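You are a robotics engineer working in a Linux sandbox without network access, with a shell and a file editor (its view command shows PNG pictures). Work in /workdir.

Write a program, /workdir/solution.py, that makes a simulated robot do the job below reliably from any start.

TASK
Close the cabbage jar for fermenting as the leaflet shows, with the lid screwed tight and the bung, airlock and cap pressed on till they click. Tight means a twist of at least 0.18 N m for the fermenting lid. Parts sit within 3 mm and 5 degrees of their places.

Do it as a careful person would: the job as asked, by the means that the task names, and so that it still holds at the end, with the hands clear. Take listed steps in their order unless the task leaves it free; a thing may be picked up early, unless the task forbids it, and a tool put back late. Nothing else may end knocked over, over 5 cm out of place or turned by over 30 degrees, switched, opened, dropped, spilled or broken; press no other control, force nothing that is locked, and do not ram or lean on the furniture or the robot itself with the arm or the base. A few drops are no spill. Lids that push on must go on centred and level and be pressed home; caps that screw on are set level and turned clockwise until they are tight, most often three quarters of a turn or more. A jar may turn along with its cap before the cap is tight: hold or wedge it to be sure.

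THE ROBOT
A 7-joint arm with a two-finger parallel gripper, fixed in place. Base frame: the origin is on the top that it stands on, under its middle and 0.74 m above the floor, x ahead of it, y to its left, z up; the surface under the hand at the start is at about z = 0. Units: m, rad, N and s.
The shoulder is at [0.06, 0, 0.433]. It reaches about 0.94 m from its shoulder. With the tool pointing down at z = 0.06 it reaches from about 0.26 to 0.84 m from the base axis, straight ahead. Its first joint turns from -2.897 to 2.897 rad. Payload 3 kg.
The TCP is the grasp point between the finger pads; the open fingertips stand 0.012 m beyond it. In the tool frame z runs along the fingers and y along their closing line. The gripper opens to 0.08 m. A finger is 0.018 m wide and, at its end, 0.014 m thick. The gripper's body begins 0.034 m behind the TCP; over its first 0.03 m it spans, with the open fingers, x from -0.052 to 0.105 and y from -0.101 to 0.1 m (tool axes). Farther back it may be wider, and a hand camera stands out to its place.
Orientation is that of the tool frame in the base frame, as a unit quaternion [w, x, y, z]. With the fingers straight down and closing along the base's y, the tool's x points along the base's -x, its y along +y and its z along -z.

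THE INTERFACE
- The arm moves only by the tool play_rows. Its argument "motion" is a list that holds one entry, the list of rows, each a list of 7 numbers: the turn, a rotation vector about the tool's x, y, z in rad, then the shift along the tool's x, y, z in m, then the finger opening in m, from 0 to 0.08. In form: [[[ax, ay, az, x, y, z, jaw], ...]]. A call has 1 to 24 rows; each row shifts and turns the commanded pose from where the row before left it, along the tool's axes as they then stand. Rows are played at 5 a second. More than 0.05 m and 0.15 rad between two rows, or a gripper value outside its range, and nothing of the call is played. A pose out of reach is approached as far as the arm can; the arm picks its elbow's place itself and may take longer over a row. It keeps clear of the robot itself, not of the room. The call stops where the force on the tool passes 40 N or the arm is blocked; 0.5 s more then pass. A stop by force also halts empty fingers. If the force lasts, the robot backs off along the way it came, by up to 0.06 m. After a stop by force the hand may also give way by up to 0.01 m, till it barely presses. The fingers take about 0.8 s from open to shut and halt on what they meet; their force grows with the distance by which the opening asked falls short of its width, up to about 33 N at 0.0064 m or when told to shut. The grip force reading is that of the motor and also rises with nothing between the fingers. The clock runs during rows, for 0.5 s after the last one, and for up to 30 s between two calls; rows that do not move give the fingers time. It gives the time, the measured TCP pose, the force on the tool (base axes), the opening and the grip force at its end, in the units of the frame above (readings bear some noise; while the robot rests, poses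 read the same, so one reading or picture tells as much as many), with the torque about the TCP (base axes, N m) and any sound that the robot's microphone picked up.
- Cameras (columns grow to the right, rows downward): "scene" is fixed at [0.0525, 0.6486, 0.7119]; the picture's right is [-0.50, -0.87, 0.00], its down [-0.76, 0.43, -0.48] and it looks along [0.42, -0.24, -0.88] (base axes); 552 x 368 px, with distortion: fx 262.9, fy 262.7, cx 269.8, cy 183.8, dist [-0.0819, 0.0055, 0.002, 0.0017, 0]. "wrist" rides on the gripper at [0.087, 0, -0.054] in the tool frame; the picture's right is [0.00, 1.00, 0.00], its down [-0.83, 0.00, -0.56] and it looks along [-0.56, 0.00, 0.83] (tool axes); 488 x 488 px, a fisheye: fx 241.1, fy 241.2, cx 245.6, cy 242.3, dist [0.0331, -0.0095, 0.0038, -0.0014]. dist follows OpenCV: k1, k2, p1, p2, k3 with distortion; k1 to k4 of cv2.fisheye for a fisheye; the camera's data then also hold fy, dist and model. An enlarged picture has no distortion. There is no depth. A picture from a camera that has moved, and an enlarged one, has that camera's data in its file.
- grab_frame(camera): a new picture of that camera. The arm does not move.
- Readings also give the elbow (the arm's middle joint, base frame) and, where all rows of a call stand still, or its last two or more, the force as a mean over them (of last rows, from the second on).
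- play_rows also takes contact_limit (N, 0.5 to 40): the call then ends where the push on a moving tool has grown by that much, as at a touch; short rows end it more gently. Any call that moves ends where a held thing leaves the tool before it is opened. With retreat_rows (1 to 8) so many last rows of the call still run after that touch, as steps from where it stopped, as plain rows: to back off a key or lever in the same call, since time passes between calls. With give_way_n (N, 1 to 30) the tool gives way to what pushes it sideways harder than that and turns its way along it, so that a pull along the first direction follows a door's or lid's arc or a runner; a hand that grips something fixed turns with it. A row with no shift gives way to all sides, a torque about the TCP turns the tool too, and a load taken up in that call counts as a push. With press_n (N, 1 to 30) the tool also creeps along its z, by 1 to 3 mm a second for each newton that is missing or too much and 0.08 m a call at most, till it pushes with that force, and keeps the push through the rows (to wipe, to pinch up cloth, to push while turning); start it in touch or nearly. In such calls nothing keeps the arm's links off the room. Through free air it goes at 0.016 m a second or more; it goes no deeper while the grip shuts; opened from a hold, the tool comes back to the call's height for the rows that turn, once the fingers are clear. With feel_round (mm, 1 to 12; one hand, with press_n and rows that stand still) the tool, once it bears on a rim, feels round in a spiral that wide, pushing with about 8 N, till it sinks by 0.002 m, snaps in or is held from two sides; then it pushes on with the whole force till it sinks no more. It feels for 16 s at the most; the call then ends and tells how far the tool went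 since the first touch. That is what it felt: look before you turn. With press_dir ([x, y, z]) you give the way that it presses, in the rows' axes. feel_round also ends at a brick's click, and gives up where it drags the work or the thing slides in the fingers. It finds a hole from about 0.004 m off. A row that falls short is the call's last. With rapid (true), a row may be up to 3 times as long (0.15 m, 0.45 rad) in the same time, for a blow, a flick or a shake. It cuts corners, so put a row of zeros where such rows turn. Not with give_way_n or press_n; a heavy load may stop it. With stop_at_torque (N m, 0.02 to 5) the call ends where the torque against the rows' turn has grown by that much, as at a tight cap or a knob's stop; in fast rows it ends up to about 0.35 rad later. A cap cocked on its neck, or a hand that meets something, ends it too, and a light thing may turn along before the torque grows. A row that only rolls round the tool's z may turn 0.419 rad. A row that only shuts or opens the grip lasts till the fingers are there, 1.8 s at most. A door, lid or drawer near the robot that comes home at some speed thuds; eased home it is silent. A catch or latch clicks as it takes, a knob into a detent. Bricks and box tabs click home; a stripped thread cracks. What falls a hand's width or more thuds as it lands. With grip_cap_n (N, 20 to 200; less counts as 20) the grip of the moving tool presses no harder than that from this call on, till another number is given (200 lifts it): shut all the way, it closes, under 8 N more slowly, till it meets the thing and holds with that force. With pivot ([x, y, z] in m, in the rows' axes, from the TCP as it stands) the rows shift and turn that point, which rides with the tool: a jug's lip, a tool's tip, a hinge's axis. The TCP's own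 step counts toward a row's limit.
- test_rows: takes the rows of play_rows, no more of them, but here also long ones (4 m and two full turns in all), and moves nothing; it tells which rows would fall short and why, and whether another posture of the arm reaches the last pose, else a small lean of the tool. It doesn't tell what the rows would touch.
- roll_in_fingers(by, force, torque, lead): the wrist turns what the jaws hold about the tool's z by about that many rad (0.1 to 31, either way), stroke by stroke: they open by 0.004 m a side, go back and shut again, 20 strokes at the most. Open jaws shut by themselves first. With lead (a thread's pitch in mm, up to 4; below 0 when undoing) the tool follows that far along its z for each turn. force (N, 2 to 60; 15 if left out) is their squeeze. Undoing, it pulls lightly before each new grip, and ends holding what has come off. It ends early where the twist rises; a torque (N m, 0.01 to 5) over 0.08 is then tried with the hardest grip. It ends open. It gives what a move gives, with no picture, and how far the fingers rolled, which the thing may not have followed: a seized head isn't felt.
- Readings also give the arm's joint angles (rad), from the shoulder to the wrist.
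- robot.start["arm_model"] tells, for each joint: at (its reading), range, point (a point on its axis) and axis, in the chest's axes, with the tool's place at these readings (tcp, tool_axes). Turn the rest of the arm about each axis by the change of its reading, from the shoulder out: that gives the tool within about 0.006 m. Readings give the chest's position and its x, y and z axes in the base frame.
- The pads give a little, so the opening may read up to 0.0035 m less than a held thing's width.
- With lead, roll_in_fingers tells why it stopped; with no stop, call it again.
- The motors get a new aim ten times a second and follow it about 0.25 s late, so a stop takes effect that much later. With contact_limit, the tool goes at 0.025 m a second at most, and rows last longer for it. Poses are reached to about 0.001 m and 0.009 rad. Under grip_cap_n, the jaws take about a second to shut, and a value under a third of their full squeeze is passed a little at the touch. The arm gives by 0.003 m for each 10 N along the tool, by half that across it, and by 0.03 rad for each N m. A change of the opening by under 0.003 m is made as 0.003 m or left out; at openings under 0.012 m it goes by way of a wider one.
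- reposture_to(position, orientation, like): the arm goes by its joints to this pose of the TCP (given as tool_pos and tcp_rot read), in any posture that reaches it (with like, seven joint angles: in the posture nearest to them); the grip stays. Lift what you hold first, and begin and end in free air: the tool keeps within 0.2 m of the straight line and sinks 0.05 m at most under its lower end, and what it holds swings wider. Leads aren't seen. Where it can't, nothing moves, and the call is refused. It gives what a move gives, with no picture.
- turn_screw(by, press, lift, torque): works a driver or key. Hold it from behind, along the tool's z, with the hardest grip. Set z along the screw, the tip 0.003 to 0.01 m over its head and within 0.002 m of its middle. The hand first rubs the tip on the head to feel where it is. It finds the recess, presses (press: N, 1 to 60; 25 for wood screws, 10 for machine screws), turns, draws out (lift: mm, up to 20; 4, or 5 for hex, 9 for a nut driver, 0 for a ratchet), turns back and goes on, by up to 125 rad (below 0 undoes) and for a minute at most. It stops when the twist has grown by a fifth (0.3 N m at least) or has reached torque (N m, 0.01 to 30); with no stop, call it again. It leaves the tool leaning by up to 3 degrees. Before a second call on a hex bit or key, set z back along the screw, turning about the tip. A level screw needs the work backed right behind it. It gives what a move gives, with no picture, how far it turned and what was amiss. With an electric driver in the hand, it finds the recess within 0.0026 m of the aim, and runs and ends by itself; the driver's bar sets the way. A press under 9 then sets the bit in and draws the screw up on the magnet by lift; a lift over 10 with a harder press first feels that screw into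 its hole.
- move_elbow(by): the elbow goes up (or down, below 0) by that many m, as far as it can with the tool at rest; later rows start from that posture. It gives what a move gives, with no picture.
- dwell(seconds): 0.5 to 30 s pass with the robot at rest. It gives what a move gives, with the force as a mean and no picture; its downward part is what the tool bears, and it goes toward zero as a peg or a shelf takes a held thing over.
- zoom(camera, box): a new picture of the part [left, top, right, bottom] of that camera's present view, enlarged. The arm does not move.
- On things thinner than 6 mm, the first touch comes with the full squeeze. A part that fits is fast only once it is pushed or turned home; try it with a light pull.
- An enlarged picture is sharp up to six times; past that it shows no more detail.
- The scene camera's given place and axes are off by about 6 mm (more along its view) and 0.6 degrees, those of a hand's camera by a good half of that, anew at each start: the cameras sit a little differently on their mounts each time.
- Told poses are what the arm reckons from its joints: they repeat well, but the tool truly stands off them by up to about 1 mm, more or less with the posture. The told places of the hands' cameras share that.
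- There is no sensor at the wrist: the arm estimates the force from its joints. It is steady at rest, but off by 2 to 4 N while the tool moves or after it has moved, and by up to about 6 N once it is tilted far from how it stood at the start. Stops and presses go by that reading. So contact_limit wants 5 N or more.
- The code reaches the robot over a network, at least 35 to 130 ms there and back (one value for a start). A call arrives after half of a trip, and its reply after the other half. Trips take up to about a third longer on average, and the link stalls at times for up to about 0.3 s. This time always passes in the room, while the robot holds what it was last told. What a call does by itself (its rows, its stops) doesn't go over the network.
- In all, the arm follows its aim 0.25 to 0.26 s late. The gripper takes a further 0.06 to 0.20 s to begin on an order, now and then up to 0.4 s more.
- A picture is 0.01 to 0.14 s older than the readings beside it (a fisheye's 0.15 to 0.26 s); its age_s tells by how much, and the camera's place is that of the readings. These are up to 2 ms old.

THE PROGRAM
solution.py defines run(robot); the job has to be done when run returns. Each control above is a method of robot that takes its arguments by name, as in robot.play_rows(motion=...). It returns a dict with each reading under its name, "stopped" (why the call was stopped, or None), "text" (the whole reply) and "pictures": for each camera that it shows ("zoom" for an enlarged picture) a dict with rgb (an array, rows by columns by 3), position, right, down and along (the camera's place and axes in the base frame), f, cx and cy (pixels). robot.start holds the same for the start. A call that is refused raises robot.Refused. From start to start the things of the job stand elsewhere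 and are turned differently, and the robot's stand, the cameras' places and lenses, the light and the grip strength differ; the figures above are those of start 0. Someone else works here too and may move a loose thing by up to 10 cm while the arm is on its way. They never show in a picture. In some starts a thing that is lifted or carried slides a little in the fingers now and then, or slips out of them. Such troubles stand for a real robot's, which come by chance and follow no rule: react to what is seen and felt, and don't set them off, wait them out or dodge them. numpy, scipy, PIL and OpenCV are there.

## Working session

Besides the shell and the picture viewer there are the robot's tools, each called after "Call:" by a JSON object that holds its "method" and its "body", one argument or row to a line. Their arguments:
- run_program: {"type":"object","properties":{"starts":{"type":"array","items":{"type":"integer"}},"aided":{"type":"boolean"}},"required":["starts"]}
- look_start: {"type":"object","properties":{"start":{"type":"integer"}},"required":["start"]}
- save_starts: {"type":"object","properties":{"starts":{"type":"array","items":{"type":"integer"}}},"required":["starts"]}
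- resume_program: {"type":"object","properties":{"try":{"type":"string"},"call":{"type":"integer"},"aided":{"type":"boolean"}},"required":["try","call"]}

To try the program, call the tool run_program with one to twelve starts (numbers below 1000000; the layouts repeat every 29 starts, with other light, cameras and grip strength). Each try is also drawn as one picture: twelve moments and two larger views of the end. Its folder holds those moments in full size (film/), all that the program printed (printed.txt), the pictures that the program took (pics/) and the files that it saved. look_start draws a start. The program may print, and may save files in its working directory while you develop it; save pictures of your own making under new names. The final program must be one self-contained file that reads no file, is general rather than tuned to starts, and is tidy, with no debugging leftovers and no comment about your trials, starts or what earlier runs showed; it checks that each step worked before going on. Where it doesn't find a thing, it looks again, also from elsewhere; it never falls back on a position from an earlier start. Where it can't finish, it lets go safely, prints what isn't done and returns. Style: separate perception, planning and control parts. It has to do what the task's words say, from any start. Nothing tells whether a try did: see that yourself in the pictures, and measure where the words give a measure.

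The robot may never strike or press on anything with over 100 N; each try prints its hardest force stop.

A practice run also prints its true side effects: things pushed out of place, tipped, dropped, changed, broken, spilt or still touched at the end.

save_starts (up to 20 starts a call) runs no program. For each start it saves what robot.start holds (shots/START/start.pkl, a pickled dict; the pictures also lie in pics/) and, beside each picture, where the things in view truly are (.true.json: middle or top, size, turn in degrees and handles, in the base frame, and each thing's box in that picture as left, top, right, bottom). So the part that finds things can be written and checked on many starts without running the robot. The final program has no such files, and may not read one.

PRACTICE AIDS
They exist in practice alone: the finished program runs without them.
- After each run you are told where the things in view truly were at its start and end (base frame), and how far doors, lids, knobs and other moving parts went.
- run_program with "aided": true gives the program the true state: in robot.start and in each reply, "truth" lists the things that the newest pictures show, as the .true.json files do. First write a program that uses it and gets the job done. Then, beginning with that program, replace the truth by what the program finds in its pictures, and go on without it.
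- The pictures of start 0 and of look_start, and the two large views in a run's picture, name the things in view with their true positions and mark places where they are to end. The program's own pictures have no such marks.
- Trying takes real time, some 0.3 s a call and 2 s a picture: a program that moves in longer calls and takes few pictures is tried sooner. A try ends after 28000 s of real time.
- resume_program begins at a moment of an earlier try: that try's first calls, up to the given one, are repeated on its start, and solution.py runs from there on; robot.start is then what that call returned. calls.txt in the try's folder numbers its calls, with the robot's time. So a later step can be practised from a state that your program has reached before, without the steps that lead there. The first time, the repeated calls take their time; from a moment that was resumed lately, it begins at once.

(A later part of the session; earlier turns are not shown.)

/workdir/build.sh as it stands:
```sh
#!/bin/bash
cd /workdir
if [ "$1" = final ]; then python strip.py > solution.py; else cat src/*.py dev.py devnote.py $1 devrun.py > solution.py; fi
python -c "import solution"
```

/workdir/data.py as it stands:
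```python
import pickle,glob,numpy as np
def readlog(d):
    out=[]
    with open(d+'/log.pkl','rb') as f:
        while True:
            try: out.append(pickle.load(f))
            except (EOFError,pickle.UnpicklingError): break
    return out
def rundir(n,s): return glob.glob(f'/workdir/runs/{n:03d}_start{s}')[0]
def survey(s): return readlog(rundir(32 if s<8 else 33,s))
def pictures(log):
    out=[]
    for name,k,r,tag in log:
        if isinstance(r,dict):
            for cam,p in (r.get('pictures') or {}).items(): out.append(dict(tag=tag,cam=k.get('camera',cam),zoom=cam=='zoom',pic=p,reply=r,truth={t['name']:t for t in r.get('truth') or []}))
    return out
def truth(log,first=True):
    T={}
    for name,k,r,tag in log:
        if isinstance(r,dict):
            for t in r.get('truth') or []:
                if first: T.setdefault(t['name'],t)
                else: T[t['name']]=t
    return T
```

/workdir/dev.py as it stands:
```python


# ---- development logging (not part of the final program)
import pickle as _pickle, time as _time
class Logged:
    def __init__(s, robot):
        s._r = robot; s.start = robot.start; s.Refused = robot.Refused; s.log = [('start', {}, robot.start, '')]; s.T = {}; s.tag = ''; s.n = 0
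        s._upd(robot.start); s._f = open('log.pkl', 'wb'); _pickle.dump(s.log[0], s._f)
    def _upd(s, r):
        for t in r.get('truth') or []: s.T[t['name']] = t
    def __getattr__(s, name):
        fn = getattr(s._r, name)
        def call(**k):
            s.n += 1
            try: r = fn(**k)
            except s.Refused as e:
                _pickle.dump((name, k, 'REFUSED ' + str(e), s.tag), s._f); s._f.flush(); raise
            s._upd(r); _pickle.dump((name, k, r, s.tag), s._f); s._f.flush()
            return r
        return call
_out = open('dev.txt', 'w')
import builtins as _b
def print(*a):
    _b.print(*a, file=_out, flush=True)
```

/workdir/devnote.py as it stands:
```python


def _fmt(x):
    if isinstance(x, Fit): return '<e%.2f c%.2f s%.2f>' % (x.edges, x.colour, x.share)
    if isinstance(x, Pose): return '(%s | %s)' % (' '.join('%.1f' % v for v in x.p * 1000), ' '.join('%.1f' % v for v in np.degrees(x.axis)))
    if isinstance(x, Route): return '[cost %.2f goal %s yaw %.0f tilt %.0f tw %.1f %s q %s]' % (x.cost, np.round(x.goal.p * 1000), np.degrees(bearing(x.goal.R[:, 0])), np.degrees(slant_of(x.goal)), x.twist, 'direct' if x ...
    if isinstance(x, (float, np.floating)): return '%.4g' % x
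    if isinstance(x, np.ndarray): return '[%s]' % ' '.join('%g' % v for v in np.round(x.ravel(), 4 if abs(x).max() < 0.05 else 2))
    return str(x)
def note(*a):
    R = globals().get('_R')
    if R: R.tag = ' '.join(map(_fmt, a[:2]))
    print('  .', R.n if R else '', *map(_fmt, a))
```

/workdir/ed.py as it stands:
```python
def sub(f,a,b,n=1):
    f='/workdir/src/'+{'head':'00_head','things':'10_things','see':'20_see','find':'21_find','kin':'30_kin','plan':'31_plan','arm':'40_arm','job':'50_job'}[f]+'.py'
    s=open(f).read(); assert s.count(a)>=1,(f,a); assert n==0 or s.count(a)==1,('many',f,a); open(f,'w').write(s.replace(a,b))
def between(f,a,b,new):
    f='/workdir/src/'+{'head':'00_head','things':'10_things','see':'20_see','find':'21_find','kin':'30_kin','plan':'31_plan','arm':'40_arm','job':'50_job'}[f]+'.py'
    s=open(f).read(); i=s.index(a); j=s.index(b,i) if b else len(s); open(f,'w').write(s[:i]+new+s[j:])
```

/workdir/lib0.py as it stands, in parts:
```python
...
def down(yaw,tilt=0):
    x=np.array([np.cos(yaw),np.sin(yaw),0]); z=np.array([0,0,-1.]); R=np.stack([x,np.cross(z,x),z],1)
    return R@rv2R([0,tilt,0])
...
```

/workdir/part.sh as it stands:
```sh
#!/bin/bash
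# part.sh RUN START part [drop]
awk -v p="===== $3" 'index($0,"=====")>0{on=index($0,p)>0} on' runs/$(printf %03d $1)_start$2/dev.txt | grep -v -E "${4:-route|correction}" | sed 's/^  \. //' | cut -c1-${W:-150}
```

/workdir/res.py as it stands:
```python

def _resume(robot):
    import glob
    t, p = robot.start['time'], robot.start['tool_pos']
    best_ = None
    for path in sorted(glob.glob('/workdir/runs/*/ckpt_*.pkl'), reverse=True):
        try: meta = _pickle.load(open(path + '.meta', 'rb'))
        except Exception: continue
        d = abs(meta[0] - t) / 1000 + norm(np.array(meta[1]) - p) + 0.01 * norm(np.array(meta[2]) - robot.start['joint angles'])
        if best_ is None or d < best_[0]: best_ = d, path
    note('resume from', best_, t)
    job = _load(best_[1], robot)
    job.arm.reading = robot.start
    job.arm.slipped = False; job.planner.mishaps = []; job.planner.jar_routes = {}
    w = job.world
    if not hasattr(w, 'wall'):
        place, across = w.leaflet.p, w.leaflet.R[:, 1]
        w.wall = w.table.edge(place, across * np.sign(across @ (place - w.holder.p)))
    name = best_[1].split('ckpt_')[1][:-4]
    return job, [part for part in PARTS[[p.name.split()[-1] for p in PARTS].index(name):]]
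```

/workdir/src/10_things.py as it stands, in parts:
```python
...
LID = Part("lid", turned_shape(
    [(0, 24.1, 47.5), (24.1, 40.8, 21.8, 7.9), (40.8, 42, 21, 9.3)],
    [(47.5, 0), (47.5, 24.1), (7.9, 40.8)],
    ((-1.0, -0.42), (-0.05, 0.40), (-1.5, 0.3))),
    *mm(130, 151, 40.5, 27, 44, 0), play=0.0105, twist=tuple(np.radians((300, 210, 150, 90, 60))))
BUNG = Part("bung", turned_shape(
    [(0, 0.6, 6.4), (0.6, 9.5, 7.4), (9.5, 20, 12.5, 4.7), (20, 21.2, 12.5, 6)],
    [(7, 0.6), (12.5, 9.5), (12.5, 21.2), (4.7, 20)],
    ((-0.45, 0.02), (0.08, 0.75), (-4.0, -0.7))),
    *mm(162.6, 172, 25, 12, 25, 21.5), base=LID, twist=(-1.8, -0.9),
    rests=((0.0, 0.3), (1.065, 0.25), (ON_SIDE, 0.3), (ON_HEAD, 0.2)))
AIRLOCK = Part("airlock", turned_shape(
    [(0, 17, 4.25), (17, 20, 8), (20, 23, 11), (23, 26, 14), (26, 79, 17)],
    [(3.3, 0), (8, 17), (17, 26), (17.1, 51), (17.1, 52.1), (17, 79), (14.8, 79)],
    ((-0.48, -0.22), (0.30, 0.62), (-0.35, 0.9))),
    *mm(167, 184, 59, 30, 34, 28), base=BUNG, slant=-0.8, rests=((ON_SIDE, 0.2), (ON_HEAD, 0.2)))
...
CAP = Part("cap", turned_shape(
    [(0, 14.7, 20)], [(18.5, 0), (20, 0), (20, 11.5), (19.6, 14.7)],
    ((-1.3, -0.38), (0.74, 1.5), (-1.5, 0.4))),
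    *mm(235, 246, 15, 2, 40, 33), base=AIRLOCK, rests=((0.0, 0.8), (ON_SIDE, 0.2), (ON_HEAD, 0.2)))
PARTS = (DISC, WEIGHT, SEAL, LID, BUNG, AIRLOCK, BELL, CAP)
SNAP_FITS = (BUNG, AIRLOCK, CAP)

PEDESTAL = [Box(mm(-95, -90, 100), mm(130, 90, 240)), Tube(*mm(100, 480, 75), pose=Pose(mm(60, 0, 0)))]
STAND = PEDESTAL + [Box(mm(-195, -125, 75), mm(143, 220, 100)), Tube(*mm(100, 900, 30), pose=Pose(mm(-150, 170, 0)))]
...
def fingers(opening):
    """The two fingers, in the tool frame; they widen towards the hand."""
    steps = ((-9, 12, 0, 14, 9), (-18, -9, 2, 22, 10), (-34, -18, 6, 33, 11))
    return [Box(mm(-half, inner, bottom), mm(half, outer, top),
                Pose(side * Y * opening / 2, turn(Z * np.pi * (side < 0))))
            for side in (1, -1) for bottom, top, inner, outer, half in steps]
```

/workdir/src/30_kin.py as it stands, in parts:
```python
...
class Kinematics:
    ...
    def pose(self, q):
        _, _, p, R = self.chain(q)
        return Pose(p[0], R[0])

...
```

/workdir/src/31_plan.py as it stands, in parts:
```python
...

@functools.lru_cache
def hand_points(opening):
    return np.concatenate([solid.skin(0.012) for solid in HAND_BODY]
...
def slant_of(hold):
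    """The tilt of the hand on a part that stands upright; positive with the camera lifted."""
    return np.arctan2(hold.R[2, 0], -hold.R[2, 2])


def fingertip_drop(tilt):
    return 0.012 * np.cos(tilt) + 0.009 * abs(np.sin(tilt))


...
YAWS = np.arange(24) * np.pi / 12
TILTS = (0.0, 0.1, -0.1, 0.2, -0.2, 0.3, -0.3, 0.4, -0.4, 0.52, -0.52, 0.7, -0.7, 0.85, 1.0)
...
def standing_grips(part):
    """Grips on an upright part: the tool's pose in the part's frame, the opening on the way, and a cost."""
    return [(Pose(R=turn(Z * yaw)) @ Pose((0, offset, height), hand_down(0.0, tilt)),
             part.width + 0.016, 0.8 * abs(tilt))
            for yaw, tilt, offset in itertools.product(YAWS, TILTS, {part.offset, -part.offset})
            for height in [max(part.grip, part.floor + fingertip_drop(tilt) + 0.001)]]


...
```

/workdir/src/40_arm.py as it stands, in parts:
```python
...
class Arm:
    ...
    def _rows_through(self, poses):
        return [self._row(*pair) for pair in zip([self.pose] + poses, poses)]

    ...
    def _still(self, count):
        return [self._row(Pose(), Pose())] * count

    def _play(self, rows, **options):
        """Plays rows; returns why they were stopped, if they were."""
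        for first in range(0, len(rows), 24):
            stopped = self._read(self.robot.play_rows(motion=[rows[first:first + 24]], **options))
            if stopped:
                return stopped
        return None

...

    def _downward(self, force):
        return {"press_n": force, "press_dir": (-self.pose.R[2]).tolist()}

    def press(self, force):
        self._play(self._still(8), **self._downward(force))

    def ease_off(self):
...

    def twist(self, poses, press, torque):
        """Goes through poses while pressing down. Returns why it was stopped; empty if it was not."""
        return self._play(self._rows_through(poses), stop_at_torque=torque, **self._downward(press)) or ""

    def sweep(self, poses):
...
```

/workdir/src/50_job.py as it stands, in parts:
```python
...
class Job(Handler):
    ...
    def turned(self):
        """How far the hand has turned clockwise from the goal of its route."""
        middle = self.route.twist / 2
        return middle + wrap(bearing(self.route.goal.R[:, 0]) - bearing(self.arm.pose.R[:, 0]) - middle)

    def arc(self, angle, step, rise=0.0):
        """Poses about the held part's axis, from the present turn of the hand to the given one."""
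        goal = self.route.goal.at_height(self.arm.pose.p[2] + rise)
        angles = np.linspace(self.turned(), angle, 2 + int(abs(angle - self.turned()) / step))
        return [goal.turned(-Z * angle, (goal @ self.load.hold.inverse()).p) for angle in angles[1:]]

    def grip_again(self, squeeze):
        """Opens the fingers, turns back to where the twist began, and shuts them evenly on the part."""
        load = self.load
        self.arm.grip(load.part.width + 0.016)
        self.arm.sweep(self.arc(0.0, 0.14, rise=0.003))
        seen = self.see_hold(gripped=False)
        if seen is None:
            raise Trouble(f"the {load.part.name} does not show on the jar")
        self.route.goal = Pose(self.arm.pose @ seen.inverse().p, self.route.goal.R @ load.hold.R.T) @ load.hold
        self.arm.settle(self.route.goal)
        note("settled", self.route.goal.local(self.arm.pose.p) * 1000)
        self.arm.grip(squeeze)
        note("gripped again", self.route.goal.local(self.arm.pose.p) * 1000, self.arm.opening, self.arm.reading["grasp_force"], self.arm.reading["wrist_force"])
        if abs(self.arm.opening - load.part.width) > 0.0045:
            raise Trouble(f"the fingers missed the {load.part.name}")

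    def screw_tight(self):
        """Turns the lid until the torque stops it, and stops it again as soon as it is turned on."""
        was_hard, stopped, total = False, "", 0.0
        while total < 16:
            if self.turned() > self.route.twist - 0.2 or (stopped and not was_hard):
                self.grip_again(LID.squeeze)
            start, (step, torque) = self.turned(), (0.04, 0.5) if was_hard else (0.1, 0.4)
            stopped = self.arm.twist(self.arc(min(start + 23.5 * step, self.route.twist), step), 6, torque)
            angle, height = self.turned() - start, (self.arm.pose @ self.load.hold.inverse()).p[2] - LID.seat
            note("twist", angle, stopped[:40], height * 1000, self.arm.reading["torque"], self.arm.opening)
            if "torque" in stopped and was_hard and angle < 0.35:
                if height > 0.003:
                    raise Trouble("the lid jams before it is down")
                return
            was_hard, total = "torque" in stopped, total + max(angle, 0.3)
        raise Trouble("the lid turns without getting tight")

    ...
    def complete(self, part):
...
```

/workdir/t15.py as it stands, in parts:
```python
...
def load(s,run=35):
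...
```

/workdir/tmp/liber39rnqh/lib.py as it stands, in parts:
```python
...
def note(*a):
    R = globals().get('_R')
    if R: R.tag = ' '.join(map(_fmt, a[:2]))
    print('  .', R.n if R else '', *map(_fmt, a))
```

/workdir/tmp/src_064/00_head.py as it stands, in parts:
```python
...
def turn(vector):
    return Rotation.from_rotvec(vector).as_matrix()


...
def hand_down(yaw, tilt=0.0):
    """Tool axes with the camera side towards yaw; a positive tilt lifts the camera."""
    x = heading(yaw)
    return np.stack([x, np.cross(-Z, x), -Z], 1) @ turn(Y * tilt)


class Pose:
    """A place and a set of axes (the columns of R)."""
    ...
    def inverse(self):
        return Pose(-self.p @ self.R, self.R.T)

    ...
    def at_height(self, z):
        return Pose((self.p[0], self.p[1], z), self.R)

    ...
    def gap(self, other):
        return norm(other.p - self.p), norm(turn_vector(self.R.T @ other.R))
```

```bash
cd /workdir && cat src/20_see.py
```

```text
# ======================================================================================
# Perception
# ======================================================================================

class Camera:
    """What this start has taught about a camera: its mounting error and its colour cast."""

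    def __init__(self):
        self.error = np.zeros(6)
        self.wood_seen = []

    @property
    def wood(self):
        return np.median(self.wood_seen, 0) if self.wood_seen else np.array([0.24, -0.45, 4.95])


class View:
    """A picture with its geometry. hand lists the robot's own solids in front of it."""

    def __init__(self, picture, camera, hand=()):
        self.camera, self.hand = camera, list(hand)
        axes = np.transpose([picture["right"], picture["down"], picture["along"]])
        self.told = Pose(picture["position"], Rotation.from_matrix(axes).as_matrix())
        self.focal = np.array([picture["f"], picture.get("fy", picture["f"])], float)
        self.centre = np.array([picture["cx"], picture["cy"]], float)
        self.fisheye = picture.get("model") == "fisheye"
        self.dist = np.array(picture.get("dist", np.zeros(5)), float)
        self.rgb = np.ascontiguousarray(picture["rgb"], np.uint8)
        self.size = np.array(self.rgb.shape[1::-1])
        red, green, blue = np.moveaxis(np.log(cv2.GaussianBlur(
            self.rgb.astype(np.float32), (0, 0), 0.6) + 6), 2, 0)
        self.tint = np.stack([red - green, blue - green, green], -1)
        self.cache = {}

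    def learn_wood(self):
        woody = ((self.tint > (0.12, -0.9, 4.0)) & (self.tint < (0.5, -0.22, 6.0))).all(-1)
        if woody.mean() > 0.05:
            self.camera.wood_seen.append(np.median(self.tint[woody], 0))

    def pose(self, error=None):
        error = self.camera.error if error is None else error
        return self.told @ Pose(error[:3], turn(error[3:]))

    @property
    def eye(self):
        return self.pose().p

    @property
    def tool(self):
        """The pose of the tool that carries the camera; steadier than the arm's own reading."""
        return self.told @ CAMERA.inverse()

    def unscreened(self):
        """This view, for looking at the hand itself."""
        view = copy.copy(self)
        view.hand = []
        return view

    def pixel_size(self, point):
        """The length at a point that one pixel spans."""
        return norm(point - self.eye) / self.focal[0]

    def project(self, points, error=None):
        """Pixel coordinates; far outside the picture for points that the lens cannot see."""
        local = self.pose(error).local(points)
        across = np.maximum(norm(local[..., :2]), 1e-9)
        angle = np.arctan2(across, local[..., 2])
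        if self.fisheye:
            bent = angle * np.polyval([*self.dist[::-1], 1], angle ** 2)
            plane = local[..., :2] * (bent / across)[..., None]
        else:
            plane = local[..., :2] / np.maximum(local[..., 2:], 1e-6)
            if self.dist.any():
                k1, k2, p1, p2, k3 = self.dist
                r2 = (plane ** 2).sum(-1, keepdims=True)
                plane = (plane * (1 + r2 * (k1 + r2 * (k2 + r2 * k3)) + 2 * (plane @ (p2, p1))[..., None])
                         + r2 * (p2, p1))
        return np.where((angle < 1.06)[..., None], plane * self.focal + self.centre, -1e4)

    def at_height(self, pixels, z):
        """The points at height z that the pixels look at (NaN above the horizon)."""
        plane = ((np.reshape(pixels, (-1, 2)) - self.centre) / self.focal)[:, None]
        undistort = cv2.fisheye.undistortPoints if self.fisheye else cv2.undistortPoints
        plane = undistort(plane, np.eye(3), self.dist)[:, 0]
        pose = self.pose()
        rays = np.c_[plane, np.ones(len(plane))] @ pose.R.T
        length = np.where(rays[:, 2] < -0.05, (z - pose.p[2]) / np.minimum(rays[:, 2], -0.05), np.nan)
        return pose.p + rays * length[:, None]

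    def contains(self, pixels, border=2):
        return ((pixels >= border) & (pixels <= self.size - 1 - border)).all(-1)

    def shows(self, points, screens=()):
        """Whether the points are in the picture, and behind neither the hand nor a screen."""
        shown, eye = self.contains(self.project(points)), self.eye
        for solid in [*self.hand, *screens]:
            shown &= ~solid.hides(points, eye)
        return shown

    def _cached(self, key, make):
        if key not in self.cache:
            self.cache[key] = make()
        return self.cache[key]

    def likeness(self, colour, blur=0):
        """How well each pixel matches a colour range, 0 to 1."""
        def make():
            if blur:
                return cv2.GaussianBlur(self.likeness(colour), (0, 0), blur)
            low, high = np.transpose(colour) + self.camera.wood
            depth = np.minimum(self.tint - low, high - self.tint) / (0.06, 0.08, 0.25)
            return np.clip(depth + 0.5, 0, 1).min(-1).astype(np.float32)
        return self._cached((colour, blur), make)

    @property
    def lab(self):
        return self._cached("lab", lambda: cv2.GaussianBlur(
            cv2.cvtColor(self.rgb, cv2.COLOR_RGB2LAB) * np.float32([0.6, 1, 1]), (0, 0), 0.8))

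    def edge_field(self, blur):
        """Saturated structure tensor (xx, xy, yy), spread out so that near misses score."""
        def make():
            if blur:
                return cv2.GaussianBlur(self.edge_field(0), (0, 0), blur) * np.float32(np.sqrt(blur))
            gx, gy = (cv2.Sobel(self.lab, -1, *order, scale=1 / 8) for order in ((1, 0), (0, 1)))
            tensor = np.stack([(a * b).sum(-1) for a, b in ((gx, gx), (gx, gy), (gy, gy))], -1)
            return tensor / (tensor[..., :1] + tensor[..., 2:] + 16)
        return self._cached(("edges", blur), make)

    def find_edges(self, pixels, normals, reach):
        """Offset along each normal to the best edge within reach, and that edge's contrast."""
        ticks = np.arange(-reach - 1.5, reach + 1.51, 0.5)
        line = pixels[:, None] + ticks[None, :, None] * normals[:, None]
        side = (normals[:, ::-1] * (1, -1))[:, None]
        profile = sum(sample(self.lab, line + k * side) for k in (-1.5, 0, 1.5)) / 3
        step = norm(profile[:, 4:] - profile[:, :-4])
        before, here, after, ticks = step[:, :-2], step[:, 1:-1], step[:, 2:], ticks[3:-3]
        merit = (np.minimum(here, 20) * ((here >= before) & (here > after))
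                 * np.exp(-0.5 * (ticks / (0.7 * reach)) ** 2))
        pick = np.arange(len(pixels)), merit.argmax(1)
        a, b, c = before[pick], here[pick], after[pick]
        offset = ticks[pick[1]] + 0.25 * (a - c) / np.minimum(a - 2 * b + c, -1e-6)
        found = merit[pick] > 0
        return np.where(found, offset, 0), np.where(found, b, 0)


def sample(image, pixels):
    """Bilinear lookup for any array of pixel coordinates; zero outside the picture."""
    points = np.reshape(pixels, (-1, 2)).astype(np.float32)
    padded = np.resize(points, (len(points) // 1024 + 1, 1024, 2))
    values = cv2.remap(image, padded, None, cv2.INTER_LINEAR).reshape(-1, *image.shape[2:])
    return values[:len(points)].reshape(*np.shape(pixels)[:-1], *image.shape[2:])


class Outline:
    """The points of a shape's edges that a view shows, in the shape's own frame."""

    def __init__(self, view, shape, pose, screens=()):
        eye = pose.local(view.eye)
        lines = shape.lines + [line for solid in shape.solids for line in self._flanks(solid, eye)]
        points, tangents = (np.concatenate(column) for column in zip(*lines))
        sight = unit(eye - points)
        across = unit(np.cross(tangents, sight))
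        way = np.linspace(0, 2, 81)[None, 1:, None] ** 2 * shape.size / 2 * sight[:, None]
        open_to_eye = distance(shape.solids, points[:, None] + way).min(1) > -3e-4
        through = np.concatenate([way, -way], 1)
        covered = [distance(shape.solids, (points + side * 0.0015 * across)[:, None] + through).min(1) < 0
                   for side in (1, -1)]
        across[covered[0]] *= -1
        border = covered[0] != covered[1]
        keep = open_to_eye & view.shows(pose @ points, screens)
        self.share = keep.sum() / max(open_to_eye.sum(), 1)
        self.view, self.colour, self.points, self.border = view, shape.colour, points[keep], border[keep]
        self.pixels = view.project(pose @ self.points)
        along = unit(view.project(pose @ (points + 1e-4 * tangents)[keep]) - self.pixels)
        outward = view.project(pose @ (points + 1e-4 * across)[keep]) - self.pixels
        self.normals = along[:, ::-1] * (1, -1)
        self.normals *= np.where((self.normals * outward).sum(1) < 0, -1, 1)[:, None]

    @staticmethod
    def _flanks(solid, eye):
        if not isinstance(solid, Tube) or solid.half[2] < 0.0035 or norm(eye[:2]) < 1.05 * solid.radius:
            return []
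        heights = np.linspace(-0.8, 0.8, int(solid.half[2] / 0.001))[:, None] * solid.half[2] * Z
        spread = np.arccos(solid.radius / norm(eye[:2]))
        return [(solid.pose @ (solid.radius * heading(bearing(eye) + side * spread) + heights),
                 np.tile(Z, (len(heights), 1))) for side in (1, -1)]

    def edge_score(self, pixels, blur):
        nx, ny = self.normals.T
        weights = np.stack([nx * nx, 2 * nx * ny, ny * ny], -1)
        return (sample(self.view.edge_field(blur), pixels) * weights).sum(-1).mean(-1)

    def colour_score(self, pixels, blur, depth):
        """The shape's colour just inside its border, less that just outside."""
        if self.colour is None or not self.border.any():
            return np.zeros(pixels.shape[:-2])
        likeness, pixels = self.view.likeness(self.colour, blur), pixels[..., self.border, :]
        step = depth * self.normals[self.border]
        return (sample(likeness, pixels - step) - sample(likeness, pixels + step)).mean(-1)


@dataclass
class Fit:
    pose: Pose
    pixel: float           # size of a pixel at the shape
    edges: float = 0.0     # share of the outline that lies on an edge in the picture
    colour: float = 0.0    # contrast of the shape's colour across its border
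    share: float = 0.0     # share of the outline that nothing hides

    @property
    def score(self):
        return (self.edges + self.colour) / 2


class Matcher:
    """Fits a shape to one or more views, starting from a guess.

    spread gives the guess's uncertainty as three shifts and three turns, in the given axes and
    about the given pivot; a zero holds that freedom fixed.
    """

    def __init__(self, views, shape, guess, spread, axes=None, pivot=None, screens=()):
        self.views, self.shape, self.screens = views, shape, screens
        self.frame = Pose(guess.p if pivot is None else pivot, axes)
        self.guess = self.frame.inverse() @ guess
        self.spread = np.array(spread, float)
        self.pixel = views[0].pixel_size(guess.p)
        self.state, self.merit = np.zeros(6), 0.0

    @property
    def pose(self):
        change = self.state * self.spread
        return self.frame @ Pose(change[:3], turn(change[3:])) @ self.guess

    def _outlines(self):
        outlines = (Outline(view, self.shape, self.pose, self.screens) for view in self.views)
        return [outline for outline in outlines if len(outline.points) > 10]

    def _pixels(self, outline, states):
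        change = states * self.spread
        points = (self.guess @ outline.points) @ turn(change[:, 3:]).transpose(0, 2, 1)
        return outline.view.project(self.frame @ (points + change[:, None, :3]))

    def _likeness(self, outline, states, blur):
        pixels = self._pixels(outline, states)
        return outline.edge_score(pixels, blur) + outline.colour_score(pixels, blur, 1.5 * blur)

    def _misses(self, outline, reach):
        """For each outline point: how it moves with the state, its nearest edge, and the contrast."""
        pixels = self._pixels(outline, self.state + np.r_[np.zeros((1, 6)), 0.01 * np.eye(6)])
        slopes = ((pixels[1:] - pixels[0]) * outline.normals).sum(-1).T / 0.01
        return slopes, *outline.view.find_edges(pixels[0], outline.normals, np.ceil(reach))

    def search(self):
        """Random search from coarse to fine, on colour and edges."""
        stride = self.spread * np.repeat((1, self.shape.size / 2), 3) / self.pixel
        random, reach, outlines = np.random.default_rng(0), stride.max(), self._outlines()
        count = min(60 * 2 ** np.count_nonzero(stride > 0.2 * reach), 700)
        while reach > 0.7 and outlines:
            blur = 2 ** int(np.clip(np.log2(reach / 2), 0, 3))
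            states = random.normal(size=(count, 6)) * np.minimum(1, reach / np.maximum(stride, 1e-9))
            states = self.state + states * (stride > 0) * (np.arange(count) > 0)[:, None]
            score = np.mean([self._likeness(outline, states, blur) for outline in outlines], 0)
            score -= 0.006 * (states ** 2).sum(1)
            self.state, self.merit = states[score.argmax()], score.max()
            reach /= 2.2
        return self

    def refine(self):
        """Robust least squares on the distances to the nearest edges."""
        slack = max(0.6, 1.5e-4 / self.pixel)
        for reach in (5 * slack, 3 * slack):
            outlines = self._outlines()
            for _ in range(3 if outlines else 0):
                misses = [self._misses(outline, reach) for outline in outlines]
                slopes, offset, contrast = map(np.concatenate, zip(*misses))
                step = np.zeros(6)
                for _ in range(3):
                    weight = np.clip(contrast / 8, 0, 1) / (1 + ((offset - slopes @ step) / slack) ** 2)
                    weighted = slopes.T * weight * 40 / len(weight) / slack ** 2
                    step = np.linalg.solve(weighted @ slopes + np.eye(6), weighted @ offset - self.state)
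                self.state = self.state + step
        return self

    def result(self):
        slack, ratings = max(1.0, 4e-4 / self.pixel), []
        for outline in self._outlines():
            offset, contrast = outline.view.find_edges(outline.pixels, outline.normals, np.ceil(2 * slack))
            ratings.append(((np.clip(contrast / 3 - 0.7, 0, 1) * (abs(offset) <= slack)).mean(),
                            outline.colour_score(outline.pixels, 0, max(1.5, 0.001 / self.pixel)), outline.share))
        return Fit(self.pose, self.pixel, *(np.mean(ratings, 0) if ratings else ()))


def match(*args, **options):
    return Matcher(*args, **options).search().refine().result()


def on_table(shift, turn_spread=0.0):
    """The spread of something that can only slide and turn on the table."""
    return (shift, shift, 0, 0, 0, turn_spread)


def blobs(view, colour, z, area, wood_around=0.3):
    """Patches of a colour that have about the given area, if they lie at height z, and wood
    around them. Gives each one's place and the heading of its longest extent."""
    mask = cv2.morphologyEx((view.likeness(colour) > 0.5).astype(np.uint8), cv2.MORPH_CLOSE, np.ones((3, 3)))
    count, labels, stats, centres = cv2.connectedComponentsWithStats(mask)
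    found = []
    for label, place in zip(range(1, count), view.at_height(centres, z)[1:]):
        if not norm(flat(place)) < 1.15:
            continue
        pixel = view.pixel_size(place)
        if stats[label, 4] < 8 or not 0.15 < stats[label, 4] * pixel ** 2 / area < 4:
            continue
        if not view.shows(place):
            continue
        rows, columns = np.nonzero(labels == label)
        pixels = np.c_[columns, rows].astype(np.float32)
        hull = cv2.convexHull(pixels)[:, 0]
        around = hull + unit(hull - centres[label]) * max(3, 0.008 / pixel)
        around = np.linspace(around, np.roll(around, 1, 0), 4).reshape(-1, 2)
        if sample(view.likeness(WOOD), around).mean() < wood_around:
            continue
        points = view.at_height(pixels[::len(pixels) // 300 + 1], z)
        if np.isfinite(points).all():
            direction = np.linalg.eigh(np.cov(points.T))[1][:, -1]
            found.append((view.at_height((hull.min(0) + hull.max(0)) / 2, z)[0], bearing(direction)))
    return found
```

```bash
cd /workdir && grep -n "=====" runs/066_start31/dev.txt runs/066_start60/dev.txt runs/066_start43/dev.txt; W=200 ./part.sh 66 31 lid | cut -c1-220 | head -50; cat x9.py; cat t56.py t42.py
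```

```text
runs/066_start31/dev.txt:21:  . 25 ===== follower disc
runs/066_start31/dev.txt:34:  . 61 ===== weight
runs/066_start31/dev.txt:47:  . 97 ===== rim seal
runs/066_start31/dev.txt:59:  . 131 ===== lid
runs/066_start31/dev.txt:86:  . 195 ===== bung
runs/066_start31/dev.txt:103:  . 236 ===== airlock
runs/066_start31/dev.txt:144:  . 360 ===== bell
runs/066_start31/dev.txt:157:  . 396 ===== cap
runs/066_start60/dev.txt:22:  . 25 ===== follower disc
runs/066_start60/dev.txt:46:  . 91 ===== weight
runs/066_start60/dev.txt:59:  . 127 ===== rim seal
runs/066_start43/dev.txt:20:  . 26 ===== follower disc
runs/066_start43/dev.txt:37:  . 74 ===== weight
runs/066_start43/dev.txt:50:  . 110 ===== rim seal
runs/066_start43/dev.txt:62:  . 146 ===== lid
runs/066_start43/dev.txt:85:  . 197 ===== bung
runs/066_start43/dev.txt:112:  . 260 ===== airlock
131 ===== lid
136 clutter False <e0.84 c0.47 s0.85> (951.4 162.5 125.0 | 0.0 0.0 57.3)
144 close look lid <e0.88 c0.65 s1.00> 0.0<e0.88 c0.65 s1.00>
148 gripped lid 0.0444 27.7 [-0.0004 -0.0002 0]
156 in hand lid <e0.88 c0.53 s0.90> shift [-0.37 0.31 -0.49] turn [-0.15 -0 0]
160 at mouth [-0.28 -0.02 23.72] 0.002674
161 lowered [1.02 -0.12 7.82] [0.4, -1.1, -0.4] False
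162 twist 2.351  3.918 [-0.03, -0.27, -0.03] 0.0445
163 twist 1.546 stopped in row 18: the force on the tool 1.422 [0.47, 0.0, -0.04] 0.0447
168 in hand lid <e0.88 c0.50 s0.87> shift [1.01 -0.52 -0.69] turn [0.0129 -0.0486 0.0001]
173 settled [0.27 0.02 0.29]
174 gripped again [-0.13 0.33 0.39] 0.0432 27.9 [0.7, -2.9, 1.1]
175 twist 2.35  2.218 [0.01, 0.19, -0.04] 0.0432
176 twist 2.35  -0.7788 [0.24, -0.27, -0.11] 0.0432
177 twist 0.5376  -1.383 [0.05, -0.23, -0.13] 0.0432
182 in hand lid <e0.90 c0.48 s0.85> shift [1.46 1.78 0.36] turn [0.06 0.43 -0]
183 settled [-0.02 0.03 -0.27]
184 gripped again [0.01 -0.07 0.13] 0.0433 27.6 [2.4, -1.0, 1.4]
185 twist 0.5396 stopped in row 8: the torque grew by the -0.7183 [0.31, -0.01, -0.01] 0.0433
186 twist 0.00622 stopped in row 2: the torque grew by the -0.8213 [0.35, 0.01, -0.1] 0.0432
195 on jar lid <e0.87 c0.83 s1.00> (0.2 -0.4 -0.0 | 0.0 0.2 57.3)

def run(robot):
    arm = Arm(robot); arm.jaw = 0.0
    p0 = arm.pose
    def show(tag, s):
        r = arm.reading; t = [x for x in r.get('truth', []) if 'lid' in x['name']]
        print(tag, 'yaw %.0f' % np.degrees(bearing(arm.pose.R[:, 0])), np.round((arm.pose.p - p0.p) * 1000, 1), 'ax', np.round(arm.pose.axis[:2], 3), r['wrist_force'], r['torque'], np.round(arm.joints, 2), t and t[0]['centre'][2], (s or '')[:70])
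    for k in range(9):
        here = arm.pose
        base = Pose(here.p, hand_down(bearing(here.R[:, 0])))
        poses = [base.turned(-Z * 0.1 * i) for i in range(1, 6)]
        show(k, arm.twist(poses, 6, 0.4))
import glob,sys,numpy as np
from data import *
for d in sorted(glob.glob('runs/0[5-9]*_start*')):
    if int(d[5:8])<int(sys.argv[1]): continue
    try: log=readlog(d)
    except Exception: continue
    out=[];tot=0;prev=None
    for i,(n,k,r,tag) in enumerate(log):
        if not isinstance(r,dict) or 'tool_pos' not in r: continue
        T={t['name'].split()[-1]:t for t in r.get('truth') or []}
        if 'lid' not in T or 'jar' not in T: continue
        a=T['lid']['yaw']-T['jar']['yaw']; z=T['lid']['centre'][2]*1000
        if 'stop_at_torque' in k:
            if not out: out.append('%d/%.0f(%.1f)'%(0,prev[1],prev[2]-prev[1]))
            tot+=(prev[0]-a+20)%360-20
            out.append('%d/%.0f(%.1f,%.0fN)'%(tot,z,r['tool_pos'][2]*1000-z,r['wrist_force'][2]))
        prev=(a,z,r['tool_pos'][2]*1000)
    if out: print(d[5:],*out)
import glob,sys,numpy as np
from data import *
for d in sorted(glob.glob('runs/0[5-9]*_start*')):
    if int(d[5:8])<int(sys.argv[1]): continue
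    try: log=readlog(d)
    except Exception: continue
    out=[]
    for i,(n,k,r,tag) in enumerate(log):
        if 'stop_at_torque' in k and isinstance(r,dict):
            T={t['name'].split()[-1]:t for t in r.get('truth') or []}
            s=r.get('stopped')
            if s: out.append('%d:%s(%s) tz%.2f lid%s z%s'%(i,'F' if 'force' in s else 'T' if 'torque' in s else s[:40],s.split()[3][:-1],r['torque'][2],'lid' in T and 'jar' in T and round(T['lid']['yaw']-T['jar']['yaw'])%360,'lid' in T and round(T['lid']['centre'][2]*1000)))
    if out: print(d[5:],*out,sep=' | ')
```

```bash
cd /workdir && cp -r src tmp/src_067 && python - <<'E'
from ed import *
sub('plan','''@functools.lru_cache
def standing_grips(part):''','''def grip_height(part, tilt):
    """How far above the foot of an upright part the TCP takes it."""
    return max(part.grip, part.floor + fingertip_drop(tilt) + 0.001)


@functools.lru_cache
def standing_grips(part):''')
sub('plan','''    return [(Pose(R=turn(Z * yaw)) @ Pose((0, offset, height), hand_down(0.0, tilt)),
             part.width + 0.016, 0.8 * abs(tilt))
            for yaw, tilt, offset in itertools.product(YAWS, TILTS, {part.offset, -part.offset})
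            for height in [max(part.grip, part.floor + fingertip_drop(tilt) + 0.001)]]''','''    return [(Pose(R=turn(Z * yaw)) @ Pose((0, offset, grip_height(part, tilt)), hand_down(0.0, tilt)),
             part.width + 0.016, 0.8 * abs(tilt))
            for yaw, tilt, offset in itertools.product(YAWS, TILTS, {part.offset, -part.offset})]''')
sub('arm','''    def twist(self, poses, press, torque):
        """Goes through poses while pressing down. Returns why it was stopped; empty if it was not."""
        return self._play(self._rows_through(poses), stop_at_torque=torque, **self._downward(press)) or ""
''','''    def twist(self, poses, torque):
        """Goes through poses until the torque grows by so much. Returns why it was stopped; empty if it was not."""
        return self._play(self._rows_through(poses), stop_at_torque=torque) or ""
''')
sub('arm','''    def _downward(self, force):
        return {"press_n": force, "press_dir": (-self.pose.R[2]).tolist()}

    def press(self, force):
        self._play(self._still(8), **self._downward(force))
''','''    def press(self, force):
        self._play(self._still(8), press_n=force, press_dir=(-self.pose.R[2]).tolist())
''')
between('job','    def arc(self','    def grip_again','''    def arc(self, angle, step, rise=0.0, pitch=0.0):
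        """Poses about the held part's axis, from the present turn of the hand to the given one.
        They begin higher by rise, and sink by pitch for each full turn."""
        start, goal = self.turned(), self.route.goal.at_height(self.arm.pose.p[2] + rise)
        return [goal.turned(-Z * stop, (goal @ self.load.hold.inverse()).p) + Z * pitch * (start - stop) / (2 * np.pi)
                for stop in np.linspace(start, angle, 2 + int(abs(angle - start) / step))[1:]]

    def even_hold(self):
        """The present hold, as it would be had the part not slid in the fingers."""
        return Pose(Z * grip_height(self.load.part, slant_of(self.load.hold)), self.load.hold.R)

''')
sub('job','''        self.route.goal = Pose(self.arm.pose @ seen.inverse().p, self.route.goal.R @ load.hold.R.T) @ load.hold
''','''        load.hold = self.even_hold()
        self.route.goal = Pose(self.arm.pose @ seen.inverse().p, self.route.goal.R @ load.hold.R.T) @ load.hold
''')
sub('job','''            if self.turned() > self.route.twist - 0.2 or (stopped and not was_hard):
                self.grip_again(LID.squeeze)
            start, (step, torque) = self.turned(), (0.04, 0.5) if was_hard else (0.1, 0.4)
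            stopped = self.arm.twist(self.arc(min(start + 23.5 * step, self.route.twist), step), 6, torque)
''','''            slid = self.load.hold.gap(self.even_hold())[0] > 0.0025
            if slid or self.turned() > self.route.twist - 0.2 or (stopped and not was_hard):
                self.grip_again(LID.squeeze)
            start, (step, torque) = self.turned(), (0.04, 0.5) if was_hard else (0.1, 0.4)
            rise = np.clip(-(self.arm.pull + 3) * self.arm.GIVE / 2, -0.001, 0.001)
            end = min(start + 23.5 * step, self.route.twist)
            stopped = self.arm.twist(self.arc(end, step, rise, THREAD_PITCH), torque)
''')
sub('job','''height * 1000, self.arm.reading["torque"], self.arm.opening)''','''height * 1000, self.arm.reading["torque"], self.arm.reading["wrist_force"], self.arm.opening)''')
sub('things','''SNAP_FITS = (BUNG, AIRLOCK, CAP)
''','''SNAP_FITS = (BUNG, AIRLOCK, CAP)
THREAD_PITCH = 0.0045
''')
E
cat > x10.py <<'E'

def run(robot):
    job, todo = _resume(robot)
    job.planner.jar_routes = {}
    note("=====", todo[0].name)
    job.complete(todo[0])
    print("done")
E
./build.sh "res.py x10.py"; grep -n "_downward" src/*.py
```

```text
(no output)
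```

Call:
{"method": "resume_program", "body": {
  "try": "066_start31",
  "call": 131,
  "aided": true
}}

```text
start 31: the program ran to its end; ended at 345 s after 57 calls; force stops 0; side effects: none; picture: runs/068_start31/film.png
truly, at the start (base frame, m): follower disc middle [0.267, 0.198, 0.025], turned 116.0 degrees; stoneware weight middle [0.461, 0.13, 0.02], turned 91.0 degrees; rim seal middle [0.508, 0.396, 0.006], turned 141.0 degrees; airlock bell middle [0.236, 0.061, 0.016], turned 141.0 degrees; fermenting lid middle [0.684, 0.139, 0.021], turned 58.0 degrees; rubber bung middle [0.404, -0.094, 0.011], turned -161.0 degrees; airlock middle [0.449, -0.117, 0.017], turned 62.0 degrees; airlock cap middle [0.239, -0.223, 0.008], turned -160.0 degrees; leaflet middle [0.65, -0.168, 0.133], turned -130.0 degrees; cabbage jar middle [0.364, 0.004, 0.079], turned -135.0 degrees
truly, at the end (base frame, m): follower disc middle [0.364, 0.004, 0.119], turned 81.0 degrees; stoneware weight middle [0.364, 0.004, 0.119], turned 56.0 degrees; airlock bell middle [0.236, 0.061, 0.016], turned 141.0 degrees; fermenting lid middle [0.364, 0.004, 0.151], turned 91.0 degrees; rubber bung middle [0.404, -0.094, 0.011], turned -161.0 degrees; airlock middle [0.449, -0.117, 0.017], turned 62.0 degrees; airlock cap middle [0.239, -0.223, 0.008], turned -160.0 degrees; cabbage jar middle [0.364, 0.004, 0.079], turned -140.0 degrees; leaflet middle [0.65, -0.168, 0.133], turned -130.0 degrees
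done
```

```bash
cd /workdir && cut -c1-200 runs/068_start31/dev.txt | tail -28
```

```text
  . 0 resume from (np.float64(0.00024142135623733517), '/workdir/runs/066_start31/ckpt_lid.pkl') 233.7
  . 0 ===== lid
  . 0 route [cost 0.91 goal [683. 137.  41.] yaw 150 tilt 0 tw 0.0 direct q [0.2 0.4 0.  1.8 0.  1.  0.7]]
  . 5 clutter False <e0.85 c0.45 s0.85> (951.0 162.8 125.0 | 0.0 0.0 57.3)
  . 5 route [cost 0.91 goal [683. 137.  41.] yaw 150 tilt 0 tw 0.0 direct q [0.2 0.4 0.  1.8 0.  1.  0.7]]
  . 13 close look lid <e0.90 c0.63 s1.00> 0.0<e0.90 c0.63 s1.00>
  . 13 correction 0.002505 0 0.05
  . 17 gripped lid 0.0444 28 [0.0005 0 -0.0004]
  . 19 route [cost 0.98 goal [364.   4. 170.] yaw 15 tilt 0 tw 5.2 direct q [ 0.4 -0.6 -0.4  2.8 -0.3  1.  -3.2]]
  . 25 in hand lid <e0.84 c0.54 s0.91> shift [0.55 0.12 -0.71] turn [0.08 0.18 0]
  . 29 at mouth [0.19 -0.93 22.79] 0.0008583
  . 30 lowered [-0.71 -0.63 8.19] [1.0, -2.5, -4.8] False
  . 31 twist 2.346  5.592 [-0.16, -0.14, -0.23] [-3.5, -2.3, 11.5] 0.0444
  . 32 twist 2.353  3.491 [0.23, -0.13, -0.16] [4.1, -1.4, 2.7] 0.0444
  . 33 twist 0.5304  2.992 [0.07, -0.03, -0.13] [3.9, -4.2, 0.5] 0.0444
  . 38 in hand lid <e0.82 c0.50 s0.85> shift [0.83 1.77 2.29] turn [-0.27 0.3 0]
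  . 44 settled [-0.13 -0.48 -0.79]
  . 45 gripped again [-0.18 -0.7 -0.49] 0.0445 28.2 [-0.8, -2.5, 5.0]
  . 46 twist 2.354  1.53 [0.41, 0.0, -0.07] [1.0, 3.0, 0.9] 0.0445
  . 47 twist 2.102 stopped in row 23: the torque grew by th -0.7661 [0.18, 0.03, -0.22] [-6.9, -1.1, 19.9] 0.0445
  . 48 twist 0.2442 stopped in row 8: the torque grew by the -0.4691 [-0.01, 0.56, -0.22] [-1.9, -1.8, 6.3] 0.0433
  . 51 route [cost 0.56 goal [364.   3. 343.] yaw -90 tilt 0 tw 0.0 direct q [ 0.  -0.7 -0.   2.9 -0.   0.9 -1.6]]
  . 54 route [cost 0.56 goal [364.   3. 343.] yaw 90 tilt 0 tw 0.0 direct q [ 0.  -0.7 -0.   2.9  0.   0.9  1.6]]
  . 57 on jar lid <e0.88 c0.83 s1.00> (0.3 -0.1 0.0 | 0.1 0.1 57.3)
done
  . 57 cpu 8.316
```

```bash
cd /workdir && python t56.py 65; python - <<'E'
from data import *
log=readlog('runs/068_start31')
for i in (46,47,48):
    n,k,r,tag=log[i]
    print(i,n,{a:b for a,b in k.items() if a!='motion'}, r.get('stopped'), r.get('torque'))
print([t for t in log[-1][2]['truth'] if 'lid' in t['name'] or 'jar' in t['name']])
E
```

```text
065_start31 0/158(19.8) 135/157(19.1,2N) 268/155(19.1,2N) 298/154(19.6,9N) 433/152(19.8,6N) 544/151(17.9,2N) 547/151(17.3,1N)
065_start37 0/158(20.0) 135/157(19.4,3N) 270/155(19.2,6N) 300/154(20.1,5N) 435/152(20.2,6N) 548/151(19.4,-0N) 548/151(19.4,0N)
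065_start38 0/158(31.7) 134/157(30.9,3N) 268/155(30.7,4N) 299/154(31.3,7N) 433/152(31.6,4N) 547/151(30.4,2N) 547/151(30.4,0N)
065_start40 0/158(18.6) 135/157(18.0,6N) 270/155(18.0,5N) 299/154(18.8,6N) 433/152(19.1,5N) 548/151(17.7,-2N) 548/151(17.7,-1N)
065_start41 0/158(19.9) 135/157(19.2,7N) 268/155(19.3,3N) 298/154(19.9,2N) 432/152(20.0,4N) 548/151(19.0,1N) 548/151(18.9,0N)
066_start31 0/158(19.8) 133/157(16.9,2N) 220/156(15.4,-10N) 352/154(17.8,5N) 486/152(16.8,-2N) 517/151(17.2,1N) 547/151(18.0,7N) 547/151(17.9,3N)
066_start39 0/158(20.8) 89/157(20.7,2N) 179/156(20.4,8N) 270/155(20.2,5N) 360/153(20.1,6N) 449/152(20.7,6N) 540/151(20.5,4N) 548/151(20.2,1N) 548/151(20.2,0N)
066_start42 0/158(20.5) 133/157(19.4,3N) 268/155(19.7,6N) 299/154(20.2,5N) 434/152(20.7,5N) 545/151(19.5,2N) 546/151(19.5,7N)
066_start43 0/158(19.9) 134/157(18.9,6N) 269/155(18.9,8N) 299/154(19.5,5N) 434/152(19.4,6N) 548/151(18.3,2N) 548/151(18.3,4N)
066_start58 0/158(20.2) 135/156(20.1,6N) 269/155(19.3,5N) 300/154(19.6,6N) 433/152(19.6,5N) 547/151(18.8,-1N) 547/151(18.7,-2N)
066_start59 0/159(19.4) 135/156(20.0,5N) 270/155(19.4,5N) 301/154(20.0,7N) 434/152(19.3,5N) 548/151(18.3,0N) 548/151(18.3,0N)
066_start62 0/158(28.5) 135/157(27.9,5N) 269/155(27.8,3N) 301/154(28.3,5N) 435/152(27.0,5N) 547/151(25.6,1N) 547/151(25.6,1N)
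067_start31 0/158(19.9) 26/158(19.2,3N) 54/158(17.9,20N) 83/157(18.5,-2N) 111/157(18.1,16N) 140/156(18.7,-7N) 169/156(18.2,1N) 197/156(16.3,-2N) 199/156(15.5,2N) 226/156(15.2,-22N)
068_start31 0/158(19.9) 131/157(18.3,12N) 264/155(18.2,3N) 295/154(18.7,0N) 430/153(18.8,1N) 547/151(18.5,20N) 547/151(18.8,6N)
46 play_rows {'stop_at_torque': 0.4} None [0.41, 0.0, -0.07]
47 play_rows {'stop_at_torque': 0.4} stopped in row 23: the torque grew by the amount asked; the commanded pose is now the measured one [0.18, 0.03, -0.22]
48 play_rows {'stop_at_torque': 0.5} stopped in row 8: the torque grew by the amount asked; the commanded pose is now the measured one [-0.01, 0.56, -0.22]
[{'name': 'fermenting lid', 'centre': [0.364, 0.004, 0.151], 'size': [0.095, 0.095, 0.042], 'yaw': 91.0, 'tilt': 0, 'foot_top_z': [0.13, 0.172]}, {'name': 'cabbage jar', 'centre': [0.364, 0.004, 0.079], 'size': [0.094, 0.094, 0.138], 'yaw': -140.0, 'tilt': 0, 'foot_top_z': [0.01, 0.148]}]
```

```bash
cd /workdir && cat t55.py; python t55.py 56 | cut -c1-220
```

```text
import glob,sys,numpy as np
from data import *
for d in sorted(glob.glob('runs/0[4-9]*_start*')):
    if int(d[5:8])<int(sys.argv[1]): continue
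    try: log=readlog(d)
    except Exception: continue
    def T(i): 
        r=log[i][2]; return {t['name']:t for t in (r.get('truth') or [])} if isinstance(r,dict) else {}
    last=None; n_hold=0
    for i,(n,k,r,tag) in enumerate(log):
        if not isinstance(r,dict) or 'tool_pos' not in r: continue
        if 'left the tool' in (r.get('stopped') or ''):
            j=i-1
            while j>0 and not (isinstance(log[j][2],dict) and 'tool_pos' in log[j][2]): j-=1
            p0=np.array(log[j][2]['tool_pos']); A=T(j)
            c=sorted(A,key=lambda nm:np.linalg.norm(np.array(A[nm]['centre'])-p0))
            if not c: continue
            nm=c[0]
            g=j
            while g>0 and not (log[g][3] or '').startswith('gripped'): g-=1
            while g>0 and (log[g][3] or '').startswith('gripped'): g-=1
            while g>0 and not (isinstance(log[g][2],dict) and 'time' in log[g][2]): g-=1
            after=[T(m)[nm] for m in range(i,min(i+7,len(log))) if nm in T(m)]
            e=after[-1] if after else None
            print(d[5:],i,n[:4],nm[-7:],'t+%.1f..%.1f'%(log[j][2]['time']-log[g][2]['time'],r['time']-log[g][2]['time']),'hand z %.0f->%.0f'%(p0[2]*1000,r['tool_pos'][2]*1000),'f%.0f'%log[j][2]['grasp_force'],e and 'ends %.0f mm off, z%.0f tilt %s'%(1000*np.linalg.norm((np.array(e['centre'])-r['tool_pos'])[:2]),e['centre'][2]*1000,e['tilt']))
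056_start6 314 play airlock t+1.4..4.1 hand z 56->344 f36 ends 130 mm off, z17 tilt 90
056_start9 206 play er bung t+42.6..43.7 hand z 26->27 f0 ends 110 mm off, z220 tilt 0
056_start9 264 play airlock t+11.9..13.5 hand z 347->229 f22 ends 109 mm off, z17 tilt 90
056_start9 292 play airlock t+1.4..3.9 hand z 72->342 f19 ends 136 mm off, z17 tilt 90
056_start9 446 play ck bell t+1.5..3.6 hand z 89->303 f22 ends 210 mm off, z11 tilt 89
057_start8 181 play er bung t+38.6..39.4 hand z 28->37 f6 ends 0 mm off, z11 tilt 0
059_start13 220 play er bung t+1.0..2.5 hand z 188->189 f5 ends 1 mm off, z174 tilt 1
059_start13 291 play airlock t+50.6..51.9 hand z 18->56 f26 ends 27 mm off, z17 tilt 90
059_start14 243 play er bung t+48.7..49.9 hand z 25->25 f0 ends 110 mm off, z219 tilt 1
059_start9 275 play airlock t+14.1..15.2 hand z 119->87 f19 ends 44 mm off, z40 tilt 180
063_start10 38 play er disc t+74.5..75.8 hand z 42->95 f39 ends 5 mm off, z25 tilt 0
063_start10 293 play er bung t+42.3..43.8 hand z 26->26 f0 ends 235 mm off, z220 tilt 1
063_start11 41 repo er disc t+3.7..7.5 hand z 345->388 f33 ends 67 mm off, z25 tilt 0
063_start2 216 play er bung t+54.0..55.3 hand z 27->27 f0 ends 104 mm off, z220 tilt 0
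063_start9 198 play er bung t+51.4..52.1 hand z 25->35 f2 ends 1 mm off, z11 tilt 0
064_start30 243 play airlock t+2.0..4.0 hand z 73->255 f20 ends 91 mm off, z17 tilt 90
064_start30 290 play airlock t+1.4..2.7 hand z 56->177 f26 ends 17 mm off, z17 tilt 90
064_start33 232 play er bung t+33.4..34.5 hand z 25->25 f0 ends 267 mm off, z220 tilt 0
064_start33 263 play er bung t+2.9..4.0 hand z 188->188 f4 ends 1 mm off, z174 tilt 1
064_start34 278 play er bung t+2.0..3.3 hand z 197->197 f8 ends 1 mm off, z179 tilt 30
064_start35 270 play er bung t+1.0..2.6 hand z 196->196 f4 ends 1 mm off, z181 tilt 2
064_start37 75 play  weight t+1.3..3.6 hand z 97->325 f43 ends 7 mm off, z20 tilt 0
064_start37 167 play ing lid t+54.7..55.9 hand z 41->94 f43 ends 5 mm off, z21 tilt 0
065_start31 248 play er bung t+1.0..1.8 hand z 193->193 f3 ends 1 mm off, z175 tilt 1
065_start31 279 play er bung t+3.7..5.5 hand z 190->190 f4 ends 0 mm off, z175 tilt 1
065_start31 310 play er bung t+3.1..4.2 hand z 190->190 f4 ends 1 mm off, z175 tilt 2
065_start31 337 play er bung t+3.0..4.1 hand z 190->189 f4 ends 1 mm off, z175 tilt 2
065_start31 364 play er bung t+3.1..4.8 hand z 189->189 f4 ends 0 mm off, z175 tilt 1
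065_start31 392 play er bung t+3.0..4.7 hand z 189->189 f4 ends 0 mm off, z175 tilt 1
066_start31 253 play airlock t+9.6..11.4 hand z 347->190 f16 ends 108 mm off, z17 tilt 90
066_start31 281 play airlock t+51.2..52.8 hand z 19->63 f17 ends 5 mm off, z17 tilt 90
066_start43 277 play airlock t+7.9..9.5 hand z 348->186 f28 ends 574 mm off, z-723 tilt 90
066_start58 155 play ing lid t+60.0..61.5 hand z 41->96 f35 ends 9 mm off, z21 tilt 0
066_start59 243 play airlock t+56.8..58.9 hand z 16->73 f21 ends 119 mm off, z17 tilt 90
066_start60 38 play er disc t+73.1..74.4 hand z 41->94 f35 ends 1 mm off, z25 tilt 0
066_start60 142 repo im seal t+3.9..5.5 hand z 342->364 f35 ends 44 mm off, z6 tilt 180
066_start60 268 play im seal t+106.3..107.9 hand z 345->203 f35 ends 38 mm off, z6 tilt 180
066_start60 655 play im seal t+104.1..105.9 hand z 345->150 f35 ends 7 mm off, z6 tilt 180
066_start62 269 play er bung t+89.1..90.2 hand z 27->28 f0 ends 296 mm off, z99 tilt 0
```

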